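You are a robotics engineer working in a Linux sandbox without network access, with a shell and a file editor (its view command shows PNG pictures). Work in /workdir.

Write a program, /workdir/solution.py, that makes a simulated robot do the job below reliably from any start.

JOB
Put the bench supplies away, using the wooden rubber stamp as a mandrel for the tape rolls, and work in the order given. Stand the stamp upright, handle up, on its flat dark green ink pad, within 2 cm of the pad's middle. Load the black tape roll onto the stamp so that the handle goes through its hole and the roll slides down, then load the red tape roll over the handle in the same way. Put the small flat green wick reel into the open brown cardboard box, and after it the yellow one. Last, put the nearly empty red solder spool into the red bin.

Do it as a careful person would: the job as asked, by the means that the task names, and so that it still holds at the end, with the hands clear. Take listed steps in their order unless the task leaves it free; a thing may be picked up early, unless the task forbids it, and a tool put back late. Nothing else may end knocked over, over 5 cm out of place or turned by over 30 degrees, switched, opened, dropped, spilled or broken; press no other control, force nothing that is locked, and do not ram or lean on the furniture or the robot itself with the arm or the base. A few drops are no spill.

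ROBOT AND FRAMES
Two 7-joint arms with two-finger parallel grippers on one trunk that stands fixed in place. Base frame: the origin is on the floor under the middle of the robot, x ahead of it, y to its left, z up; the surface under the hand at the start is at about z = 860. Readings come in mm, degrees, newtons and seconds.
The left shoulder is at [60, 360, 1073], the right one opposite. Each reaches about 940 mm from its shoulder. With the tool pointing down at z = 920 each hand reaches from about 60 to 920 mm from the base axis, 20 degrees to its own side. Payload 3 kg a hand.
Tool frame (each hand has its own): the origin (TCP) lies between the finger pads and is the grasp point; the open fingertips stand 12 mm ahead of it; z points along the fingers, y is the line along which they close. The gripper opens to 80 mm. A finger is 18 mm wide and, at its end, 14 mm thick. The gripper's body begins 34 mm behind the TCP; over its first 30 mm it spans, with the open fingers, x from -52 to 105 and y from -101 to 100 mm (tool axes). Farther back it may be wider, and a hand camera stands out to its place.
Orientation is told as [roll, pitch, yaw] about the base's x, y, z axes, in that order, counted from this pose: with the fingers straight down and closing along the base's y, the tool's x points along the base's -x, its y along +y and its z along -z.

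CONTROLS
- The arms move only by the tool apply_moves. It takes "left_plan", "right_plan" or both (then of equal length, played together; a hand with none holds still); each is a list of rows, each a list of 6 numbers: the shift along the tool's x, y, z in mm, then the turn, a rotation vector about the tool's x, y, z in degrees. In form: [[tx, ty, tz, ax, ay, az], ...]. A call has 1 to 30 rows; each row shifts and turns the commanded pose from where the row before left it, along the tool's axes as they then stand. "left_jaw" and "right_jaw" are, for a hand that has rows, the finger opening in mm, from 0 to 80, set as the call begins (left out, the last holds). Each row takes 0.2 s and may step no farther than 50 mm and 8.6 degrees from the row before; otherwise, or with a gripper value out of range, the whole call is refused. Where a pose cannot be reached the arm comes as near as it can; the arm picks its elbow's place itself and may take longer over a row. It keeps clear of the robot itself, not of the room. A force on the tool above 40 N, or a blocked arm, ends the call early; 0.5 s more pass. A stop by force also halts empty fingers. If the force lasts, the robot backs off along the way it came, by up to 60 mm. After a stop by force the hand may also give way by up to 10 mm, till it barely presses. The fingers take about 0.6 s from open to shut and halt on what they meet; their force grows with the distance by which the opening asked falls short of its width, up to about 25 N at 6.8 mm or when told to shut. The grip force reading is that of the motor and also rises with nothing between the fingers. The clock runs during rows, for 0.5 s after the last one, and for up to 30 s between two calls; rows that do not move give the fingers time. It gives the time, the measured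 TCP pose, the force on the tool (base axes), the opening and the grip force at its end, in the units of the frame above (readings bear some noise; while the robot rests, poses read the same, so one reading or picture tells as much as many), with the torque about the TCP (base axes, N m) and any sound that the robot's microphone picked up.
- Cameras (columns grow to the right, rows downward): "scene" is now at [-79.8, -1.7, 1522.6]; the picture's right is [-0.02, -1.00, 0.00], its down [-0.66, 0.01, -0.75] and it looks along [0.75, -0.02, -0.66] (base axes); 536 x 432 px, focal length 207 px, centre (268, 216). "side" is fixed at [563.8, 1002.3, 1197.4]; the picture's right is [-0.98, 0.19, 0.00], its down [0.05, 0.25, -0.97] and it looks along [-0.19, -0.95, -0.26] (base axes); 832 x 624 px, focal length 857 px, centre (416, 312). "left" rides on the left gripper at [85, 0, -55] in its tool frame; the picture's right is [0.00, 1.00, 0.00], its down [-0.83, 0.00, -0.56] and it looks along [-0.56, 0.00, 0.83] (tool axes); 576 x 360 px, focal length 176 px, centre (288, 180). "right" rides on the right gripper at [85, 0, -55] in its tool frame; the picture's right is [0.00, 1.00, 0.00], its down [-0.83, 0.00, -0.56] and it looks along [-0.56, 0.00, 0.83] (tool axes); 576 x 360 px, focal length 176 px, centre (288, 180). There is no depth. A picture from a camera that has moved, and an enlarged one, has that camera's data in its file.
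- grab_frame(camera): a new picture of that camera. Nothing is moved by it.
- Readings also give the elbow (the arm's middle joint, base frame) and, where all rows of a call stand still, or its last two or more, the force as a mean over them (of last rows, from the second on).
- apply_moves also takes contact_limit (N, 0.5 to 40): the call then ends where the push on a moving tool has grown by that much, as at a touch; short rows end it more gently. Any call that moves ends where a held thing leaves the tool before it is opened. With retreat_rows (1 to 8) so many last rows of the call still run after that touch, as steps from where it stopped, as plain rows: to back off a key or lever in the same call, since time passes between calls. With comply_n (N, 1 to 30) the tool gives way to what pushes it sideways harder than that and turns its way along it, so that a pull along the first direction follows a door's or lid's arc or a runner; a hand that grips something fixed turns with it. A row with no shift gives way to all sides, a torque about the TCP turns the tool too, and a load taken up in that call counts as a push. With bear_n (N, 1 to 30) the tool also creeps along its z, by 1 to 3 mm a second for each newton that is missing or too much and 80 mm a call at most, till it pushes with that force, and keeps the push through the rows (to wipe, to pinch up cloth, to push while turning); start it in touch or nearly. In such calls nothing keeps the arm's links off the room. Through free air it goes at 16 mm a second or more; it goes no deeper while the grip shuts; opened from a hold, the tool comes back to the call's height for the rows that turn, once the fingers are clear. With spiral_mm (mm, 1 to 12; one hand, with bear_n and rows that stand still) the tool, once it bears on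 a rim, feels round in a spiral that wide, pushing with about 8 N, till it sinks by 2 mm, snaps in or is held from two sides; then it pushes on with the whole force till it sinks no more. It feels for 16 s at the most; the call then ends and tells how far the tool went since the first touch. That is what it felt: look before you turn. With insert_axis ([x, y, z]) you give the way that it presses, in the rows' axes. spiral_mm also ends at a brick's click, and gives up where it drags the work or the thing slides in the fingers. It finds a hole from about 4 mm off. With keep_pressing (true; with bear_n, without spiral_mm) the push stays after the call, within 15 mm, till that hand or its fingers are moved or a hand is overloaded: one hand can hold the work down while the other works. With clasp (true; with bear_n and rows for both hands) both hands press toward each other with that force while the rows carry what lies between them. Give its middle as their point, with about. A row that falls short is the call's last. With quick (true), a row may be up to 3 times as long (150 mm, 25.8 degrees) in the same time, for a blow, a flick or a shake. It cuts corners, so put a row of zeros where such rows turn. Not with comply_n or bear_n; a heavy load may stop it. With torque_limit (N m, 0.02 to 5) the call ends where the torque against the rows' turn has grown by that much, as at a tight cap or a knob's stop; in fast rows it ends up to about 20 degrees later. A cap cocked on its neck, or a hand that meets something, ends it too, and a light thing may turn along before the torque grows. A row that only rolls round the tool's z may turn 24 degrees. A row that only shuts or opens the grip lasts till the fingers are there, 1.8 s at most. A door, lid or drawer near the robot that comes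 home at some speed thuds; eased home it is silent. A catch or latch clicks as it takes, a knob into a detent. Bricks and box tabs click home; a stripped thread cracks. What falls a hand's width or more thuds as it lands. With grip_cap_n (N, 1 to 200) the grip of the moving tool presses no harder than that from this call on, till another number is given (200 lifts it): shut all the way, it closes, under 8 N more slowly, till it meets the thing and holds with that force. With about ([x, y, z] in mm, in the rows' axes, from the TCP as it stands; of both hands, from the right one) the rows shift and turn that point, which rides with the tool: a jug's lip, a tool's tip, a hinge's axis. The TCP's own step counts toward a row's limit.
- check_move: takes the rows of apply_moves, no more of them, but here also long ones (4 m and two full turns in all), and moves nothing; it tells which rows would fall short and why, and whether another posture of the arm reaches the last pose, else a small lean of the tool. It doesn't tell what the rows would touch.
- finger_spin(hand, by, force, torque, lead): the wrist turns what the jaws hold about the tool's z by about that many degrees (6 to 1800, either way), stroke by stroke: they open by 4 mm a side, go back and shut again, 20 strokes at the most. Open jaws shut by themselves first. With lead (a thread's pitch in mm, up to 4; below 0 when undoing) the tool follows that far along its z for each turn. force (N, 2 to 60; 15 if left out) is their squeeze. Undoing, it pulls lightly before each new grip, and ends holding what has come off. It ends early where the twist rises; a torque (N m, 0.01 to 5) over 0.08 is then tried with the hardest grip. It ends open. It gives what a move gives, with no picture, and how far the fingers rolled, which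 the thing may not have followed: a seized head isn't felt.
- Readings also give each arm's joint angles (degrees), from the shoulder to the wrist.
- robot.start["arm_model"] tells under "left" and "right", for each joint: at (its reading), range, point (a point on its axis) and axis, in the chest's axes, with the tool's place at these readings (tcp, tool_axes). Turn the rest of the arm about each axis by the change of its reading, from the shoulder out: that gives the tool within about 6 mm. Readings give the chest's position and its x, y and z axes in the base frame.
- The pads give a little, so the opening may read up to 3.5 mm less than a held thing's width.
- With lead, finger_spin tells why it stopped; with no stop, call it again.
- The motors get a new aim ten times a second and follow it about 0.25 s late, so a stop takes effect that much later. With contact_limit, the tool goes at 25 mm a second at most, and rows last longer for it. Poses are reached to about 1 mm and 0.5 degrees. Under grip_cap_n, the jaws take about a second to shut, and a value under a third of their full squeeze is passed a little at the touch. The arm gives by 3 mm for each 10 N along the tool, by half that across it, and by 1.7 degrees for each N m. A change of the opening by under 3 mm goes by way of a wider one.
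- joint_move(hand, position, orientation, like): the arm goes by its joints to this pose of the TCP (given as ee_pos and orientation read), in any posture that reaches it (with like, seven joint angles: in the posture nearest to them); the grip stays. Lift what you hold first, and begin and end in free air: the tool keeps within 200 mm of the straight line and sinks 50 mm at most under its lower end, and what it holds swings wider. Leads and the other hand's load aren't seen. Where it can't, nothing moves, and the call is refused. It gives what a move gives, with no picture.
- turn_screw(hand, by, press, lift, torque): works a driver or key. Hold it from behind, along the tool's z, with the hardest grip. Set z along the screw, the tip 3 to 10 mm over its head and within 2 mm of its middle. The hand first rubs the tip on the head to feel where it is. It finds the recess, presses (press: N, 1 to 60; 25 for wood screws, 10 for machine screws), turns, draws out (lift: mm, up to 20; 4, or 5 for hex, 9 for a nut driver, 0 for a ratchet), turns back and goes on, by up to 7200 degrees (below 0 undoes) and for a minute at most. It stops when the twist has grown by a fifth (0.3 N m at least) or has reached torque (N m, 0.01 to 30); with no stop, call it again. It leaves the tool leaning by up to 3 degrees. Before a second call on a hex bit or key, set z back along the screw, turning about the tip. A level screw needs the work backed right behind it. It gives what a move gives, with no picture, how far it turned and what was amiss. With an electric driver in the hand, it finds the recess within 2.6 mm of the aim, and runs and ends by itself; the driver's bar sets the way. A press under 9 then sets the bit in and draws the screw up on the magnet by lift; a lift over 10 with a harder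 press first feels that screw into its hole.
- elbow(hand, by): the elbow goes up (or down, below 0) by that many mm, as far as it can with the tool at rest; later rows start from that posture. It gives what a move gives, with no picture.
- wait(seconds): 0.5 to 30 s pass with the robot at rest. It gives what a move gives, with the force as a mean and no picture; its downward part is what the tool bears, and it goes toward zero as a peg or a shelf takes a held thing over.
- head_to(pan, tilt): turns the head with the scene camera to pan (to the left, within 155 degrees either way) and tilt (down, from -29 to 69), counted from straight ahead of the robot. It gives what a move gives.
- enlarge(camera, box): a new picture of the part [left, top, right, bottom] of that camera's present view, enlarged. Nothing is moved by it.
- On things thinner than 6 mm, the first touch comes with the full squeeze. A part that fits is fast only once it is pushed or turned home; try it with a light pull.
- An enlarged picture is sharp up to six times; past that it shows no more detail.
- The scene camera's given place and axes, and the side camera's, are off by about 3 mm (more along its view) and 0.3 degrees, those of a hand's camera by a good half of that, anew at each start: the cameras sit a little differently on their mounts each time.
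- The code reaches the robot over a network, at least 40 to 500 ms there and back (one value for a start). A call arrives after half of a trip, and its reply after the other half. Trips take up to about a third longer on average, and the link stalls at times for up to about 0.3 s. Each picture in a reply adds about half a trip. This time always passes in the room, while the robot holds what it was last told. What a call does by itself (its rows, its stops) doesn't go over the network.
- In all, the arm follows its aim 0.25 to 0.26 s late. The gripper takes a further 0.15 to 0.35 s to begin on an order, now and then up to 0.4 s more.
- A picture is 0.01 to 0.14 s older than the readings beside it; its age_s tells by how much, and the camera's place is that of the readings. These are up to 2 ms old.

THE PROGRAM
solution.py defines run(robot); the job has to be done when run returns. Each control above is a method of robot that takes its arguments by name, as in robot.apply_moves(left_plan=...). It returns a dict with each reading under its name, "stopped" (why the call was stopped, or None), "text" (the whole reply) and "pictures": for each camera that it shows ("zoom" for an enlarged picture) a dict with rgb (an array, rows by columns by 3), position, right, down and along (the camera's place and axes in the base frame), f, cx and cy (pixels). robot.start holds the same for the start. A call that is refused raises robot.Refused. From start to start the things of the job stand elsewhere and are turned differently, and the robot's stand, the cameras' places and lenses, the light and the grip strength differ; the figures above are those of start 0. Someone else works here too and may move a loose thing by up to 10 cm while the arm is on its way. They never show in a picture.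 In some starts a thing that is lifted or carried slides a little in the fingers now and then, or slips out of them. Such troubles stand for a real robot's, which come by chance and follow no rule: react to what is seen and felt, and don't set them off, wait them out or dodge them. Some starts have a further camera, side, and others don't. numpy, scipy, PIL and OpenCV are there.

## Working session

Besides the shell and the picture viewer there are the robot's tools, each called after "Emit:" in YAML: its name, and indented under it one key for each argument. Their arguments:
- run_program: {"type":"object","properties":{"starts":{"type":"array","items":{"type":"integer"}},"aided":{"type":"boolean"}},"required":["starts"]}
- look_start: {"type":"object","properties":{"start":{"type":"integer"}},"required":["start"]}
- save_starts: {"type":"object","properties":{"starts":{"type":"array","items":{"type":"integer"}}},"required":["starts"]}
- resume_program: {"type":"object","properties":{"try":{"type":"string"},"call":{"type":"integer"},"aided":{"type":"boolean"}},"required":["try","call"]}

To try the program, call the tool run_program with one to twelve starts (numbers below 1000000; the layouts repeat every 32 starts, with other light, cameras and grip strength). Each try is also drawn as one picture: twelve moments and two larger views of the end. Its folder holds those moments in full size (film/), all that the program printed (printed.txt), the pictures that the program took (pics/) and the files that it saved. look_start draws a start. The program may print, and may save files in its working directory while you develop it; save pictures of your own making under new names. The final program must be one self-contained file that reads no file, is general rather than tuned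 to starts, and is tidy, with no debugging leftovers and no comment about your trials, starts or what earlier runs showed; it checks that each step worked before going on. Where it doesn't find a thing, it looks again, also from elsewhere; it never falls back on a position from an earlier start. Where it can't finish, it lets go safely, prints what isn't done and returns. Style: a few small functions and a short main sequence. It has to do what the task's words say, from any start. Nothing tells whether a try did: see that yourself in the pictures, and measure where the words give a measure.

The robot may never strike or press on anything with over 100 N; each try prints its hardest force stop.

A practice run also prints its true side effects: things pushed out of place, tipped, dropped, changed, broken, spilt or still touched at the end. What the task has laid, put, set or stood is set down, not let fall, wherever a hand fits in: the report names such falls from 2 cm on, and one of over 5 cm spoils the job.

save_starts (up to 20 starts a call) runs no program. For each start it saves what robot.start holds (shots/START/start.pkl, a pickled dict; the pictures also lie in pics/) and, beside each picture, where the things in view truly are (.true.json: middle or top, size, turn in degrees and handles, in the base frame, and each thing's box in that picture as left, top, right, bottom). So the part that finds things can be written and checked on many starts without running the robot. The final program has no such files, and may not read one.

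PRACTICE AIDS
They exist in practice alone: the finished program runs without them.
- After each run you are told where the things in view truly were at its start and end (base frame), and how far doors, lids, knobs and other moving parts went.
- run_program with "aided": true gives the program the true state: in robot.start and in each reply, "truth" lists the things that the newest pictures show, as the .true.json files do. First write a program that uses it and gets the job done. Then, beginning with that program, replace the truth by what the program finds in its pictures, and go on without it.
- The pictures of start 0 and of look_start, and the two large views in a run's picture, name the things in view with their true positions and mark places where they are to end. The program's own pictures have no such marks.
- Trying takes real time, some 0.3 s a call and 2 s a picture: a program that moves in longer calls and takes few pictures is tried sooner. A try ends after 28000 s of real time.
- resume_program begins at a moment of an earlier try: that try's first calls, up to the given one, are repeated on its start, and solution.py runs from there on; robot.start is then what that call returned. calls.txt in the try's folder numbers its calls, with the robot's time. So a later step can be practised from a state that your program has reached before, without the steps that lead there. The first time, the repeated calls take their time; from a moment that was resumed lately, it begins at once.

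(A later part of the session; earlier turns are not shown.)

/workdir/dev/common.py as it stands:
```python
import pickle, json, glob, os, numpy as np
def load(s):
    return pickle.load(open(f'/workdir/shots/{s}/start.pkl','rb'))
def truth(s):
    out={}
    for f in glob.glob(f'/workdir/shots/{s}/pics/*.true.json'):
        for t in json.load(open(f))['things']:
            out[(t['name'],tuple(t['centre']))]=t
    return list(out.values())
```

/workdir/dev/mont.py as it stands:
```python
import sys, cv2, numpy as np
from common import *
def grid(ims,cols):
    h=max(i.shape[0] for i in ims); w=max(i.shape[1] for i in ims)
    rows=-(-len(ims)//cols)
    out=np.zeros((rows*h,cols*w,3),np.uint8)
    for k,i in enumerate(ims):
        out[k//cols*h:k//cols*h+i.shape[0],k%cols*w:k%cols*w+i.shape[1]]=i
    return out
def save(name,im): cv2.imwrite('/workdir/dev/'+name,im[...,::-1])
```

View /workdir/dev/m1.png

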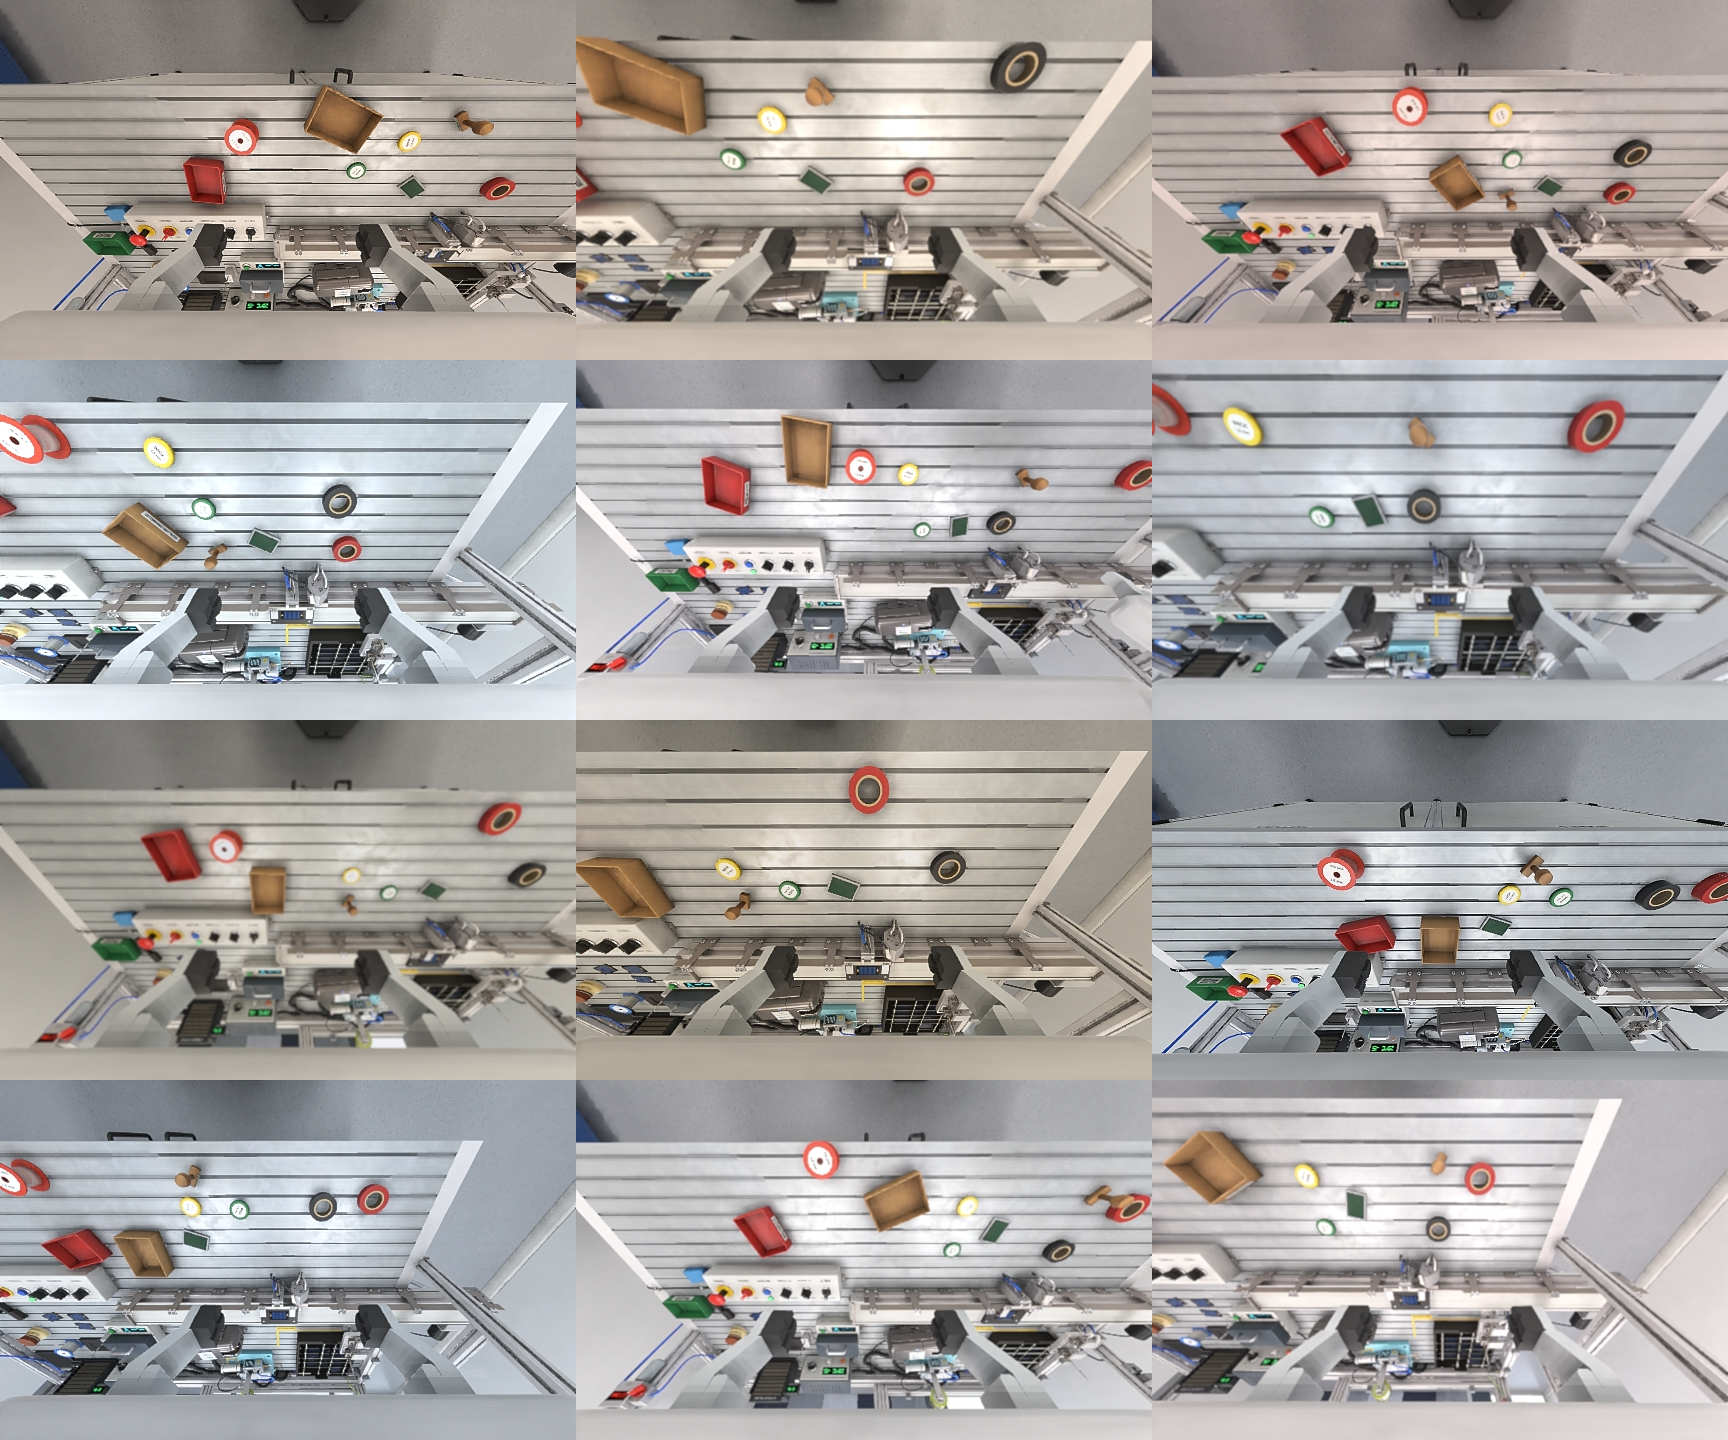

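View /workdir/dev/m2.png

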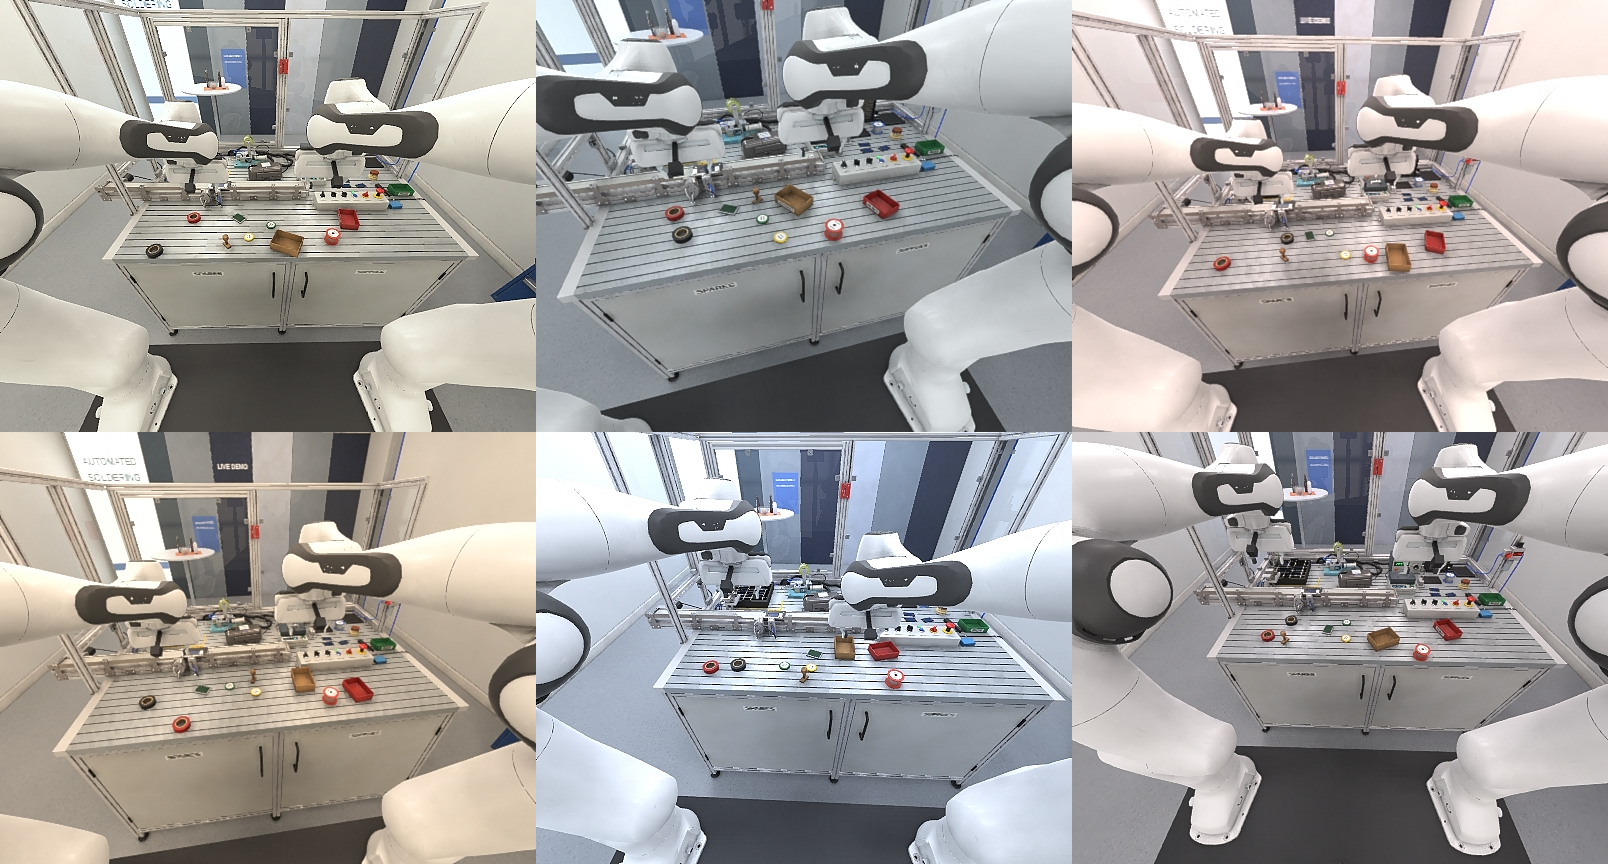

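View /workdir/dev/m3.png

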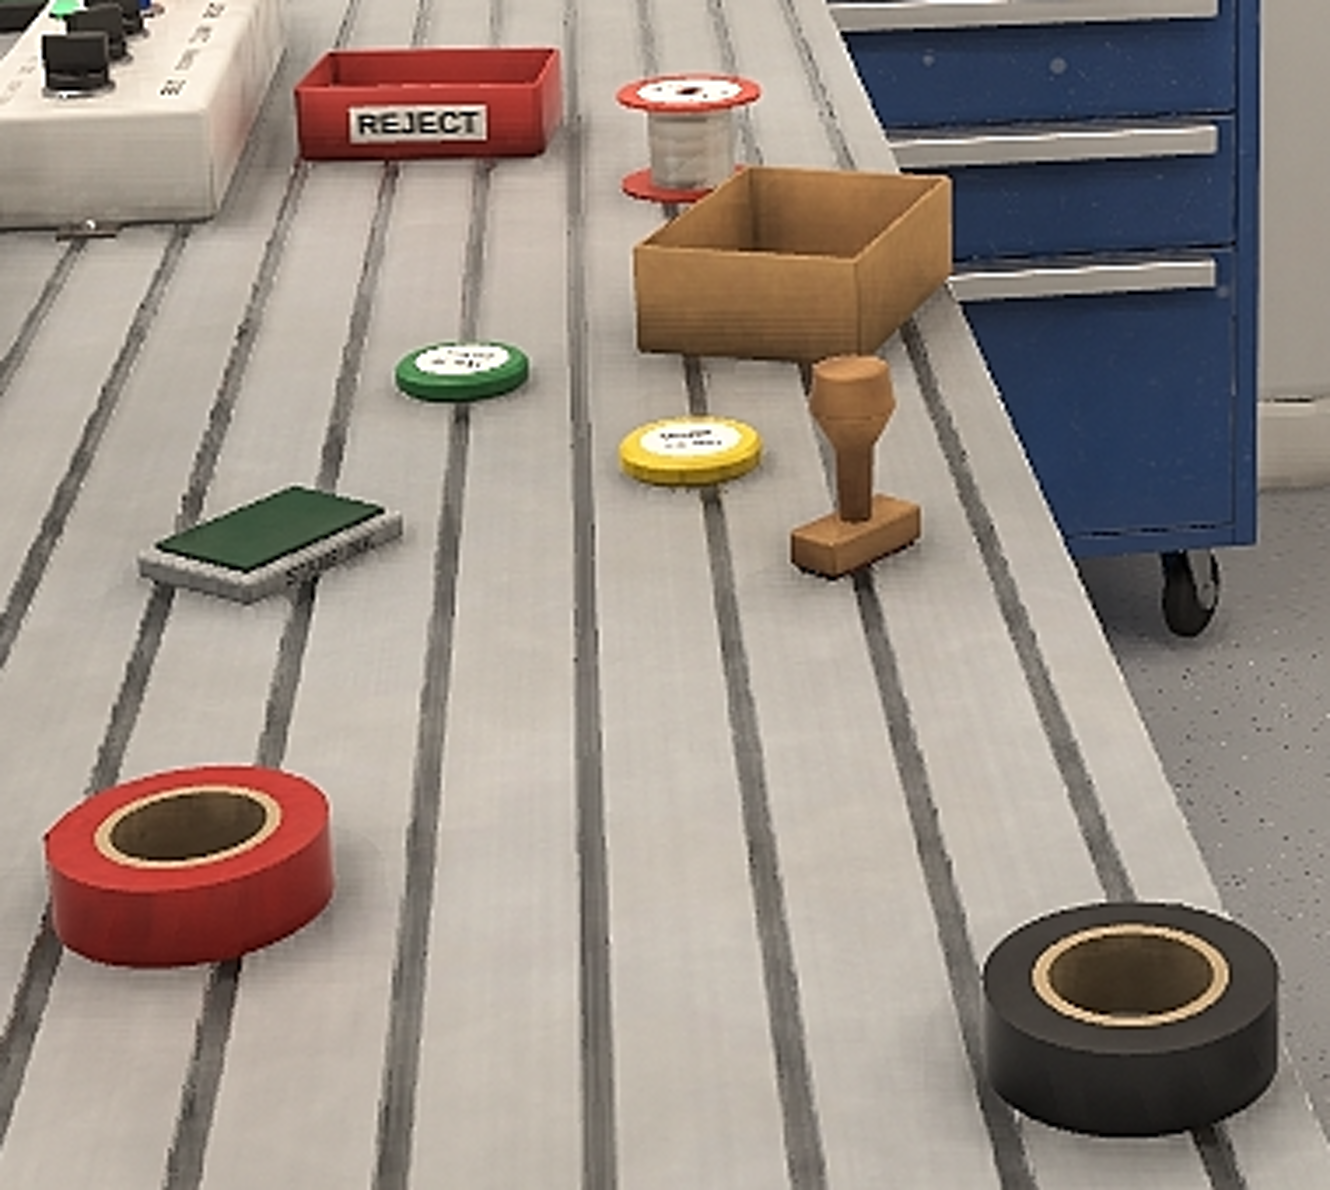

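```bash
cd /workdir; cat > solution.py <<'E'
import numpy as np, time, pickle
from scipy.spatial.transform import Rotation as Rot
R0=np.diag([-1.,1,-1])
def pose(r,h):
    return np.array(r[h+'_ee_pos']), Rot.from_euler('xyz',r[h+'_orientation'],degrees=True).as_matrix()@R0
def rows(p,R,p1,R1,step=45,turn=8):
    rv=Rot.from_matrix(R.T@R1).as_rotvec(degrees=True)
    n=int(max(1,np.ceil(np.linalg.norm(p1-p)/step),np.ceil(np.linalg.norm(rv)/turn)))
    out=[];d=(p1-p)/n
    for i in range(n):
        out.append([*(R.T@d),*(rv/n)]); R=R@Rot.from_rotvec(rv/n,degrees=True).as_matrix()
    return [[float(v) for v in r] for r in out]
def run(robot):
    last=[robot.start]; log=[]
    def show(r,tag):
        print(tag,list(r.get('pictures',{})),{k:v for k,v in r.items() if k not in('pictures','text','truth','arm_model')})
        log.append((tag,r))
    def go(h,p,yaw=0,pitch=0,**k):
        R1=Rot.from_euler('xyz',[0,pitch,yaw],degrees=True).as_matrix()@R0
        t=time.time()
        r=robot.apply_moves(**{h+'_plan':rows(*pose(last[0],h),np.array(p,float),R1)},**k); last[0]=r
        show(r,f'go {h} {p} {yaw} {time.time()-t:.1f}s'); return r
    def zoom(cam,P,half):
        c=robot.grab_frame(camera=cam)['pictures'][cam] if cam not in last[0]['pictures'] else last[0]['pictures'][cam]
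        d=np.array(P)-c['position']; u=c['cx']+c['f']*(d@c['right'])/(d@c['along']); v=c['cy']+c['f']*(d@c['down'])/(d@c['along'])
        t=time.time()
        box=[int(u-half),int(v-half),int(u+half),int(v+half)]
        r=robot.enlarge(camera=cam,box=box)
        z=r['pictures']['zoom']; print('zoom',cam,box,z['rgb'].shape,z['f'],z['cx'],z['cy'],time.time()-t,list(r)); log.append((f'zoom {cam} {P}',r))
    zoom('side',[493,160,890],50)
    zoom('side',[463,448,870],60)
    zoom('side',[522,-288,881],40)
    zoom('side',[664,125,865],50)
    r=go('left',[560,420,1000],yaw=90)
    print(r['text'])
    zoom('side',[560,420,1050],170)
    r=go('left',[560,420,1000],yaw=90,left_jaw=46)
    zoom('side',[560,420,1020],90)
    r=go('left',[560,420,1000],yaw=0,left_jaw=80)
    zoom('side',[540,420,1050],170)
    r=robot.check_move(left_plan=[[-200,-500,80,0,0,0]]); print(r['text'],{k:v for k,v in r.items() if k!='text'})
    r=robot.check_move(left_plan=[[0,0,0,0,0,60]]*4); print(r['text'])
    r=robot.check_move(left_plan=[[0,0,0,0,0,-60]]*4); print(r['text'])
    r=go('left',[493,160,960])
    r=go('right',[522,-288,940])
    t=time.time(); r=robot.joint_move(hand='right',position=[636,-392,1000],orientation=[0,0,20]); show(r,f'joint {time.time()-t}'); last[0]=r
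    r=robot.grab_frame(camera='right'); show(r,'grab')
    r=robot.wait(seconds=0.5); show(r,'wait')
    pickle.dump(log,open('log.pkl','wb'))
E
```

```text
(no output)
```

Emit:
run_program:
  starts: [0]
  aided: true

```text
start 0: the program ran to its end; ended at 17 s after 21 calls; force stops 0; side effects: none; picture: runs/003_start0/film.png
truly, at the start (base frame, mm): rubber stamp middle [493.0, 160.0, 890.0], turned 42.0 degrees; ink pad middle [664.0, 125.0, 865.0], turned -131.0 degrees; insulating tape middle [463.0, 448.0, 869.0], turned -30.0 degrees; insulating tape middle [663.0, 340.0, 869.0], turned 86.0 degrees; desoldering wick reel middle [613.0, -29.0, 864.0], turned -27.0 degrees; shipping box middle [490.0, -91.0, 880.0], turned 67.0 degrees; desoldering wick reel middle [538.0, 70.0, 864.0], turned -177.0 degrees; nearly empty solder spool middle [522.0, -288.0, 881.0], turned 32.0 degrees; reject bin middle [636.0, -392.0, 877.0], turned 173.0 degrees; hold-down bar middle [808.0, 241.0, 944.0], slid to -0.1 (shut 0.0, open 14.0); solar panel middle [872.0, 243.0, 918.0], turned -90.0 degrees; soldering pallet middle [872.0, 243.0, 914.0], turned -90.0 degrees; belt switch middle [775.0, -295.0, 924.0], turned to 50.0 degrees (shut 0.0, open 100.0); stopper switch middle [775.0, -350.0, 924.0], turned to 0.0 degrees (shut 0.0, open 90.0); clamp switch middle [775.0, -405.0, 924.0], turned to 0.0 degrees (shut 0.0, open 90.0)
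truly, at the end (base frame, mm): rubber stamp middle [493.0, 160.0, 890.0], turned 42.0 degrees; ink pad middle [664.0, 125.0, 865.0], turned -131.0 degrees; insulating tape middle [463.0, 448.0, 869.0], turned -30.0 degrees; insulating tape middle [663.0, 340.0, 869.0], turned 86.0 degrees; desoldering wick reel middle [613.0, -29.0, 864.0], turned -27.0 degrees; shipping box middle [490.0, -91.0, 880.0], turned 67.0 degrees; desoldering wick reel middle [538.0, 70.0, 864.0], turned -177.0 degrees; nearly empty solder spool middle [522.0, -288.0, 881.0], turned 32.0 degrees; reject bin middle [636.0, -392.0, 877.0], turned 173.0 degrees; clamp switch middle [775.0, -405.0, 924.0], turned to 0.0 degrees (shut 0.0, open 90.0); stopper switch middle [775.0, -350.0, 924.0], turned to 0.0 degrees (shut 0.0, open 90.0); reset button middle [775.0, -460.0, 917.0], slid to -0.0 (shut 0.0, open 4.0); belt switch middle [775.0, -295.0, 924.0], turned to 50.0 degrees (shut 0.0, open 100.0); main switch middle [775.0, -515.0, 923.0], turned to 90.0 degrees (shut 0.0, open 90.0); emergency stop button middle [775.0, -580.0, 939.0], slid to 0.0 (shut 0.0, open 8.0); hold-down bar middle [808.0, 241.0, 944.0], slid to -0.1 (shut 0.0, open 14.0)
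truly, parts that move: hold-down bar slides from 0 (shut) to 14 (open) mm: -0.1 at the start, -0.1 to -0.1 on the way, -0.1 at the end; belt switch turns from 0 (shut) to 100 (open) degrees: 50 at the start, 50 to 50 on the way, 50 at the end; stopper switch turns from 0 (shut) to 90 (open) degrees: 0 at the start, 0 to 0 on the way, 0 at the end; clamp switch turns from 0 (shut) to 90 (open) degrees: 0 at the start, 0 to 0 on the way, 0 at the end; reset button slides from 0 (shut) to 4 (open) mm: -0 at the start, -0 to -0 on the way, -0 at the end; main switch turns from 0 (shut) to 90 (open) degrees: 90 at the start, 90 to 90 on the way, 90 at the end; emergency stop button slides from 0 (shut) to 8 (open) mm: 0 at the start, 0 to 0 on the way, 0 at the end
left_ft_torque': [-0.03, 0.0, 0.01], 'left_finger_gap': 79.9, 'left_gripper_force': 0.1, 'left_joint angles': [10.3, -2.4, 14.5, 139.5, 0.7, 42.8, 24.3], 'left_elbow': [122.8, 328.7, 1393.5], 'right_ee_pos': [520.9, -287.7, 940.2], 'right_orientation': [0.1, 0.1, 0.1], 'right_wrist_force': [0.9, 1.1, 0.7], 'right_ft_torque': [-0.02, 0.01, 0.0], 'right_finger_gap': 79.8, 'right_gripper_force': 0.0, 'right_joint angles': [5.6, -2.0, 3.3, 142.6, 0.3, 39.5, 8.6], 'right_elbow': [127.9, -348.0, 1392.8], "right joints allow a turn about the tool's z of": [110.0, -210.0], 'chest position': [-0.3, 0.1, 1073.1], 'chest axes': [[1.0, 0.0, 0.0003], [0.0, 1.0, -0.0002], [-0.0003, 0.0002, 1.0]], 'head pan, tilt': [-1.2, 41.2]}
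joint 2.4797587394714355 [] {'stopped': None, 'clock': 16.1, 'left_ee_pos': [495.1, 159.1, 959.2], 'left_orientation': [0.1, 0.0, 0.0], 'left_wrist_force': [0.3, 1.5, 0.3], 'left_ft_torque': [-0.03, -0.02, 0.01], 'left_finger_gap': 79.9, 'left_gripper_force': 0.0, 'left_joint angles': [10.4, -2.3, 14.5, 139.5, 0.7, 42.8, 24.3], 'left_elbow': [122.8, 328.7, 1393.5], 'right_ee_pos': [636.0, -391.9, 999.7], 'right_orientation': [0.2, 0.2, 20.1], 'right_wrist_force': [-0.4, -0.3, 0.0], 'right_ft_torque': [0.0, -0.02, -0.01], 'right_finger_gap': 79.8, 'right_gripper_force': 0.0, 'right_joint angles': [-19.5, 9.8, 16.9, 117.4, -3.4, 53.5, -20.9], 'right_elbow': [191.9, -382.6, 1371.5], 'chest position': [0.0, -0.1, 1073.1], 'chest axes': [[1.0, -0.0001, 0.0], [0.0001, 1.0, -0.0001], [0.0, 0.0001, 1.0]], 'head pan, tilt': [-1.2, 41.2]}
grab ['right'] {'stopped': None, 'taken': ''}
wait [] {'stopped': None, 'clock': 17.4, 'left_ee_pos': [495.0, 159.4, 959.1], 'left_orientation': [0.1, 0.0, 0.0], 'left_wrist_force': [-0.1, 0.0, 0.2], 'left_mean force': [-0.03, 0.07, -0.01], 'left_ft_torque': [-0.05, 0.02, 0.01], 'left_finger_gap': 79.9, 'left_gripper_force': 0.0, 'left_joint angles': [10.3, -2.4, 14.5, 139.5, 0.8, 42.8, 24.3], 'left_elbow': [122.8, 328.7, 1393.5], 'right_ee_pos': [636.0, -391.9, 999.9], 'right_orientation': [0.1, 0.2, 20.1], 'right_wrist_force': [0.7, -0.5, 1.5], 'right_mean force': [0.01, -0.06, -0.23], 'right_ft_torque': [0.03, -0.01, 0.02], 'right_finger_gap': 79.8, 'right_gripper_force': 0.0, 'right_joint angles': [-19.5, 9.8, 16.9, 117.4, -3.4, 53.5, -20.9], 'right_elbow': [191.9, -382.6, 1371.5], 'chest position': [0.0, -0.1, 1073.1], 'chest axes': [[1.0, 0.0, 0.0], [0.0, 1.0, 0.0], [0.0, 0.0, 1.0]], 'head pan, tilt': [-1.2, 41.2]}
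```

```bash
cd /workdir; ls -R runs/003_start0 | head -120; cat runs/003_start0/calls.txt; cut -c1-700 runs/003_start0/printed.txt
```

```text
runs/003_start0:
calls.txt
film
film.png
log.pkl
pics
printed.txt
solution.py

runs/003_start0/film:
00_0s.png
01_0s.png
02_6s.png
03_6s.png
04_6s.png
05_6s.png
06_13s.png
07_13s.png
08_13s.png
09_13s.png
10_17s.png
11_17s.png

runs/003_start0/pics:
000_left.json
000_left.png
000_right.json
000_right.png
000_scene.json
000_scene.png
000_side.json
000_side.png
001_zoom.json
001_zoom.png
002_zoom.json
002_zoom.png
003_zoom.json
003_zoom.png
004_zoom.json
004_zoom.png
006_side.json
006_side.png
007_zoom.json
007_zoom.png
010_side.json
010_side.png
011_zoom.json
011_zoom.png
013_side.json
013_side.png
014_zoom.json
014_zoom.png
022_right.json
022_right.png
1 0.1 s enlarge
2 0.4 s enlarge
3 0.6 s enlarge
4 0.9 s enlarge
5 4.1 s apply_moves
6 4.2 s grab_frame
7 4.5 s enlarge
8 5.9 s apply_moves
9 6.1 s grab_frame
10 6.4 s enlarge
11 9.6 s apply_moves
12 9.7 s grab_frame
13 9.9 s enlarge
14 10.2 s check_move
15 10.3 s check_move
16 10.4 s check_move
17 12.5 s apply_moves
18 14.3 s apply_moves
19 16.1 s joint_move
20 16.2 s grab_frame
21 17.4 s wait
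zoom side [275, 340, 375, 440] (624, 832, 3) 5349.0 983.8 -174.7 2.309694766998291 ['stopped', 'text', '6.24 times; it has an f, cx and cy of its own', 'truth', 'pictures']
zoom side [344, 486, 464, 606] (624, 832, 3) 4457.5 478.4 -904.8 1.606435775756836 ['stopped', 'text', '5.20 times; it has an f, cx and cy of its own', 'truth', 'pictures']
zoom side [239, 258, 319, 338] (624, 832, 3) 6686.3 1484.6 421.2 1.7450783252716064 ['stopped', 'text', '7.80 times; it has an f, cx and cy of its own', 'truth', 'pictures']
zoom side [110, 362, 210, 462] (624, 832, 3) 5349.0 2013.4 -312.0 2.0303544998168945 ['stopped', 'text', '6.24 times; it has an f, cx and cy of its own', 'truth', 'pictures']
go left [560, 420, 1000] 90 4.4s [] {'stopped': None, 'clock': 4.1, 'left_ee_pos': [559.3, 420.8, 1000.3], 'left_orientation': [-0.1, 0.0, 90.2], 'left_wrist_force': [0.7, -0.2, 0.4], 'left_ft_torque': [-0.01, 0.01, 0.03], 'left_finger_gap': 80.0, 'left_gripper_force': 0.2, 'left_joint angles': [-6.3, -2.6, -0.7, 132.8, 0.0, 49.6, 83.3], 'left_elbow': [127.6, 367.2, 1390.8], 'right_ee_pos': [476.3, -191.8, 1172.0], 'right_orientation': [0.0, 0.0, 0.0], 'right_wrist_force': [-0.2, -0.3, -0.4], 'right_ft_torque': [-0.03, 0.04, 0.02], 'right_finger_gap': 79.8, 'right_gripper_force': 0.0, 'right_joint angles': [11.1, -20.5, 9.5, 125.0, 3.4, 75.2, 19.1], 'right_elbow': [24.1, -353.0, 1398.1], "le
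clock: 4.1
left_ee_pos: [559.3, 420.8, 1000.3]
left_orientation: [-0.1, 0.0, 90.2]
left_wrist_force: [0.7, -0.2, 0.4]
left_ft_torque: [-0.01, 0.01, 0.03]
left_finger_gap: 80.0
left_gripper_force: 0.2
left_joint angles: [-6.3, -2.6, -0.7, 132.8, 0.0, 49.6, 83.3]
left_elbow: [127.6, 367.2, 1390.8]
right_ee_pos: [476.3, -191.8, 1172.0]
right_orientation: [0.0, 0.0, 0.0]
right_wrist_force: [-0.2, -0.3, -0.4]
right_ft_torque: [-0.03, 0.04, 0.02]
right_finger_gap: 79.8
right_gripper_force: 0.0
right_joint angles: [11.1, -20.5, 9.5, 125.0, 3.4, 75.2, 19.1]
right_elbow: [24.1, -353.0, 1398.1]
left joints allow a turn about the tool's z of: [290.0, -30.0]
chest position: [0.0, 0.0, 1073.1]
chest axes: [[1.0, 0.0, 0.0001], [0.0, 1.0, -0.0001], [-0.0001, 0.0001, 1.0]]
head pan, tilt: [-1.2, 41.2]
zoom side [87, 135, 427, 475] (624, 832, 3) 1573.2 707.8 324.8 1.9384393692016602 ['stopped', 'text', '1.84 times; it has an f, cx and cy of its own', 'truth', 'pictures']
go left [560, 420, 1000] 90 1.8s [] {'stopped': None, 'clock': 5.9, 'left_ee_pos': [560.6, 419.4, 999.8], 'left_orientation': [-0.1, -0.1, 90.1], 'left_wrist_force': [-0.5, 0.4, 0.2], 'left_ft_torque': [0.0, -0.01, -0.04], 'left_finger_gap': 46.0, 'left_gripper_force': 0.0, 'left_joint angles': [-6.2, -2.4, -0.5, 132.7, -0.2, 49.6, 83.5], 'left_elbow': [130.3, 367.6, 1391.8], 'right_ee_pos': [476.3, -191.9, 1171.9], 'right_orientation': [0.0, 0.0, 0.0], 'right_wrist_force': [-0.5, 0.9, -0.5], 'right_ft_torque': [0.0, -0.01, -0.01], 'right_finger_gap': 79.8, 'right_gripper_force': 0.2, 'right_joint angles': [11.1, -20.5, 9.5, 125.0, 3.4, 75.2, 19.1], 'right_elbow': [24.1, -353.0, 1398.1], "le
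zoom side [169, 257, 349, 437] (624, 832, 3) 2971.7 960.3 190.7 1.9986090660095215 ['stopped', 'text', '3.47 times; it has an f, cx and cy of its own', 'truth', 'pictures']
go left [560, 420, 1000] 0 3.5s [] {'stopped': None, 'clock': 9.6, 'left_ee_pos': [559.7, 420.0, 1000.0], 'left_orientation': [-0.3, 0.0, -0.6], 'left_wrist_force': [-0.3, 0.5, 0.4], 'left_ft_torque': [-0.01, 0.0, 0.04], 'left_finger_gap': 79.9, 'left_gripper_force': 0.1, 'left_joint angles': [-4.3, -2.4, -2.6, 132.6, 0.2, 49.8, -7.6], 'left_elbow': [128.9, 367.7, 1389.8], 'right_ee_pos': [476.3, -191.8, 1172.0], 'right_orientation': [0.0, 0.0, 0.0], 'right_wrist_force': [-0.2, -0.5, 0.1], 'right_ft_torque': [-0.01, 0.03, 0.01], 'right_finger_gap': 79.8, 'right_gripper_force': 0.1, 'right_joint angles': [11.1, -20.5, 9.5, 125.0, 3.4, 75.2, 19.1], 'right_elbow': [24.1, -353.0, 1398.1], "left 
zoom side [117, 134, 457, 474] (624, 832, 3) 1573.2 652.8 326.7 1.9015285968780518 ['stopped', 'text', '1.84 times; it has an f, cx and cy of its own', 'truth', 'pictures']
left hand would fall short: row 1 (row 1: the arm is stretched; short by 24.0 mm and 0.0 degrees; no clear posture reaches the last pose from here; it does with the tool turned by [0.0, -30.0, 0.0] degrees about the base axes) {'stopped': None, 'left hand would fall short': 'row 1 (row 1: the arm is stretched; short by 24.0 mm and 0.0 degrees; no clear posture reaches the last pose from here; it does with the tool turned by [0.0, -30.0, 0.0] degrees about the base axes)', 'truth': [{'name': 'rubber stamp', 'centre': [493.0, 160.0, 890.0], 'size': [40.0, 26.0, 60.0], 'yaw': 42.0, 'tilt': 0, 'foot_top_z': [860.0, 920.0]}, {'name': 'ink pad', 'centre': [664.0, 125.0, 865.0], 'size': [64.0, 46.0
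every row is in reach
left hand would fall short: row 3, 4 (row 3: joint 2, 7 at its end (1 is at the shoulder); short by 1.0 mm and 4.0 degrees; another posture of the arm reaches the last pose)
go left [493, 160, 960] 0 2.7s [] {'stopped': None, 'clock': 12.5, 'left_ee_pos': [494.1, 159.0, 959.0], 'left_orientation': [0.2, -0.1, 0.1], 'left_wrist_force': [0.2, 0.6, -0.7], 'left_ft_torque': [0.0, 0.01, -0.03], 'left_finger_gap': 79.9, 'left_gripper_force': 0.0, 'left_joint angles': [10.4, -2.4, 14.5, 139.6, 0.5, 42.8, 24.6], 'left_elbow': [122.8, 328.7, 1393.5], 'right_ee_pos': [476.4, -191.7, 1171.9], 'right_orientation': [0.0, 0.0, 0.0], 'right_wrist_force': [-0.9, -0.5, -0.1], 'right_ft_torque': [0.01, 0.03, -0.01], 'right_finger_gap': 79.8, 'right_gripper_force': 0.1, 'right_joint angles': [11.1, -20.5, 9.5, 125.0, 3.4, 75.2, 19.1], 'right_elbow': [24.1, -353.0, 1398.1], "left j
go right [522, -288, 940] 0 2.9s [] {'stopped': None, 'clock': 14.3, 'left_ee_pos': [494.6, 159.3, 959.4], 'left_orientation': [0.1, -0.1, 0.0], 'left_wrist_force': [0.0, -0.4, -0.2], 'left_ft_torque': [-0.03, 0.0, 0.01], 'left_finger_gap': 79.9, 'left_gripper_force': 0.1, 'left_joint angles': [10.3, -2.4, 14.5, 139.5, 0.7, 42.8, 24.3], 'left_elbow': [122.8, 328.7, 1393.5], 'right_ee_pos': [520.9, -287.7, 940.2], 'right_orientation': [0.1, 0.1, 0.1], 'right_wrist_force': [0.9, 1.1, 0.7], 'right_ft_torque': [-0.02, 0.01, 0.0], 'right_finger_gap': 79.8, 'right_gripper_force': 0.0, 'right_joint angles': [5.6, -2.0, 3.3, 142.6, 0.3, 39.5, 8.6], 'right_elbow': [127.9, -348.0, 1392.8], "right join
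joint 2.4797587394714355 [] {'stopped': None, 'clock': 16.1, 'left_ee_pos': [495.1, 159.1, 959.2], 'left_orientation': [0.1, 0.0, 0.0], 'left_wrist_force': [0.3, 1.5, 0.3], 'left_ft_torque': [-0.03, -0.02, 0.01], 'left_finger_gap': 79.9, 'left_gripper_force': 0.0, 'left_joint angles': [10.4, -2.3, 14.5, 139.5, 0.7, 42.8, 24.3], 'left_elbow': [122.8, 328.7, 1393.5], 'right_ee_pos': [636.0, -391.9, 999.7], 'right_orientation': [0.2, 0.2, 20.1], 'right_wrist_force': [-0.4, -0.3, 0.0], 'right_ft_torque': [0.0, -0.02, -0.01], 'right_finger_gap': 79.8, 'right_gripper_force': 0.0, 'right_joint angles': [-19.5, 9.8, 16.9, 117.4, -3.4, 53.5, -20.9], 'right_elbow': [191.9, -382.6, 1371.5], 'chest posi
grab ['right'] {'stopped': None, 'taken': ''}
wait [] {'stopped': None, 'clock': 17.4, 'left_ee_pos': [495.0, 159.4, 959.1], 'left_orientation': [0.1, 0.0, 0.0], 'left_wrist_force': [-0.1, 0.0, 0.2], 'left_mean force': [-0.03, 0.07, -0.01], 'left_ft_torque': [-0.05, 0.02, 0.01], 'left_finger_gap': 79.9, 'left_gripper_force': 0.0, 'left_joint angles': [10.3, -2.4, 14.5, 139.5, 0.8, 42.8, 24.3], 'left_elbow': [122.8, 328.7, 1393.5], 'right_ee_pos': [636.0, -391.9, 999.9], 'right_orientation': [0.1, 0.2, 20.1], 'right_wrist_force': [0.7, -0.5, 1.5], 'right_mean force': [0.01, -0.06, -0.23], 'right_ft_torque': [0.03, -0.01, 0.02], 'right_finger_gap': 79.8, 'right_gripper_force': 0.0, 'right_joint angles': [-19.5, 9.8, 16.9, 117.4, -3.4, 53.
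```

View /workdir/runs/003_start0/film.png

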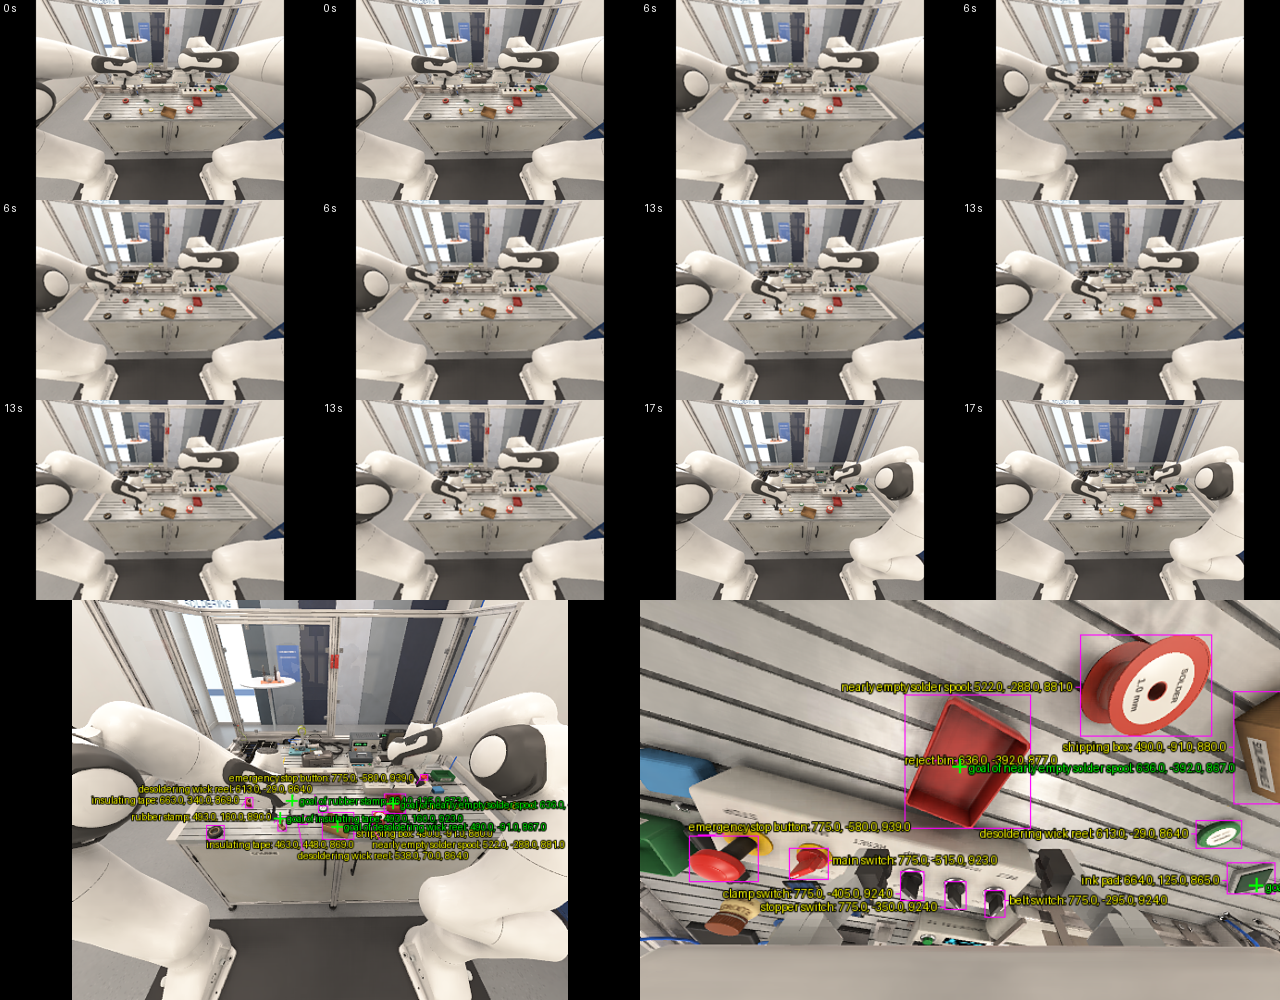

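```bash
cd /workdir/dev; python3 -c "
from mont import *
d='/workdir/runs/003_start0/pics/'
rd=lambda n: cv2.imread(d+n+'_zoom.png')[...,::-1]
save('m1.png',grid([rd(n) for n in ['001','002','003','004']],2))
save('m2.png',grid([rd(n) for n in ['007','011','014']],2))
"; cat ../runs/003_start0/pics/0{01,07,11,14}_zoom.json
```

```text
{"position": [563.8, 1002.3, 1197.4], "right": [-0.9811, 0.1936, 0.0], "down": [0.0497, 0.2517, -0.9665], "along": [-0.1872, -0.9482, -0.2566], "f": 5349.0, "cx": 983.8, "cy": -174.7, "age_s": 0.048}{"position": [563.8, 1002.3, 1197.4], "right": [-0.9811, 0.1936, 0.0], "down": [0.0497, 0.2517, -0.9665], "along": [-0.1872, -0.9482, -0.2566], "f": 1573.2, "cx": 707.8, "cy": 324.8, "age_s": 0.046}{"position": [563.8, 1002.3, 1197.4], "right": [-0.9811, 0.1936, 0.0], "down": [0.0497, 0.2517, -0.9665], "along": [-0.1872, -0.9482, -0.2566], "f": 2971.7, "cx": 960.3, "cy": 190.7, "age_s": 0.049}{"position": [563.8, 1002.3, 1197.4], "right": [-0.9811, 0.1936, 0.0], "down": [0.0497, 0.2517, -0.9665], "along": [-0.1872, -0.9482, -0.2566], "f": 1573.2, "cx": 652.8, "cy": 326.7, "age_s": 0.042}
```

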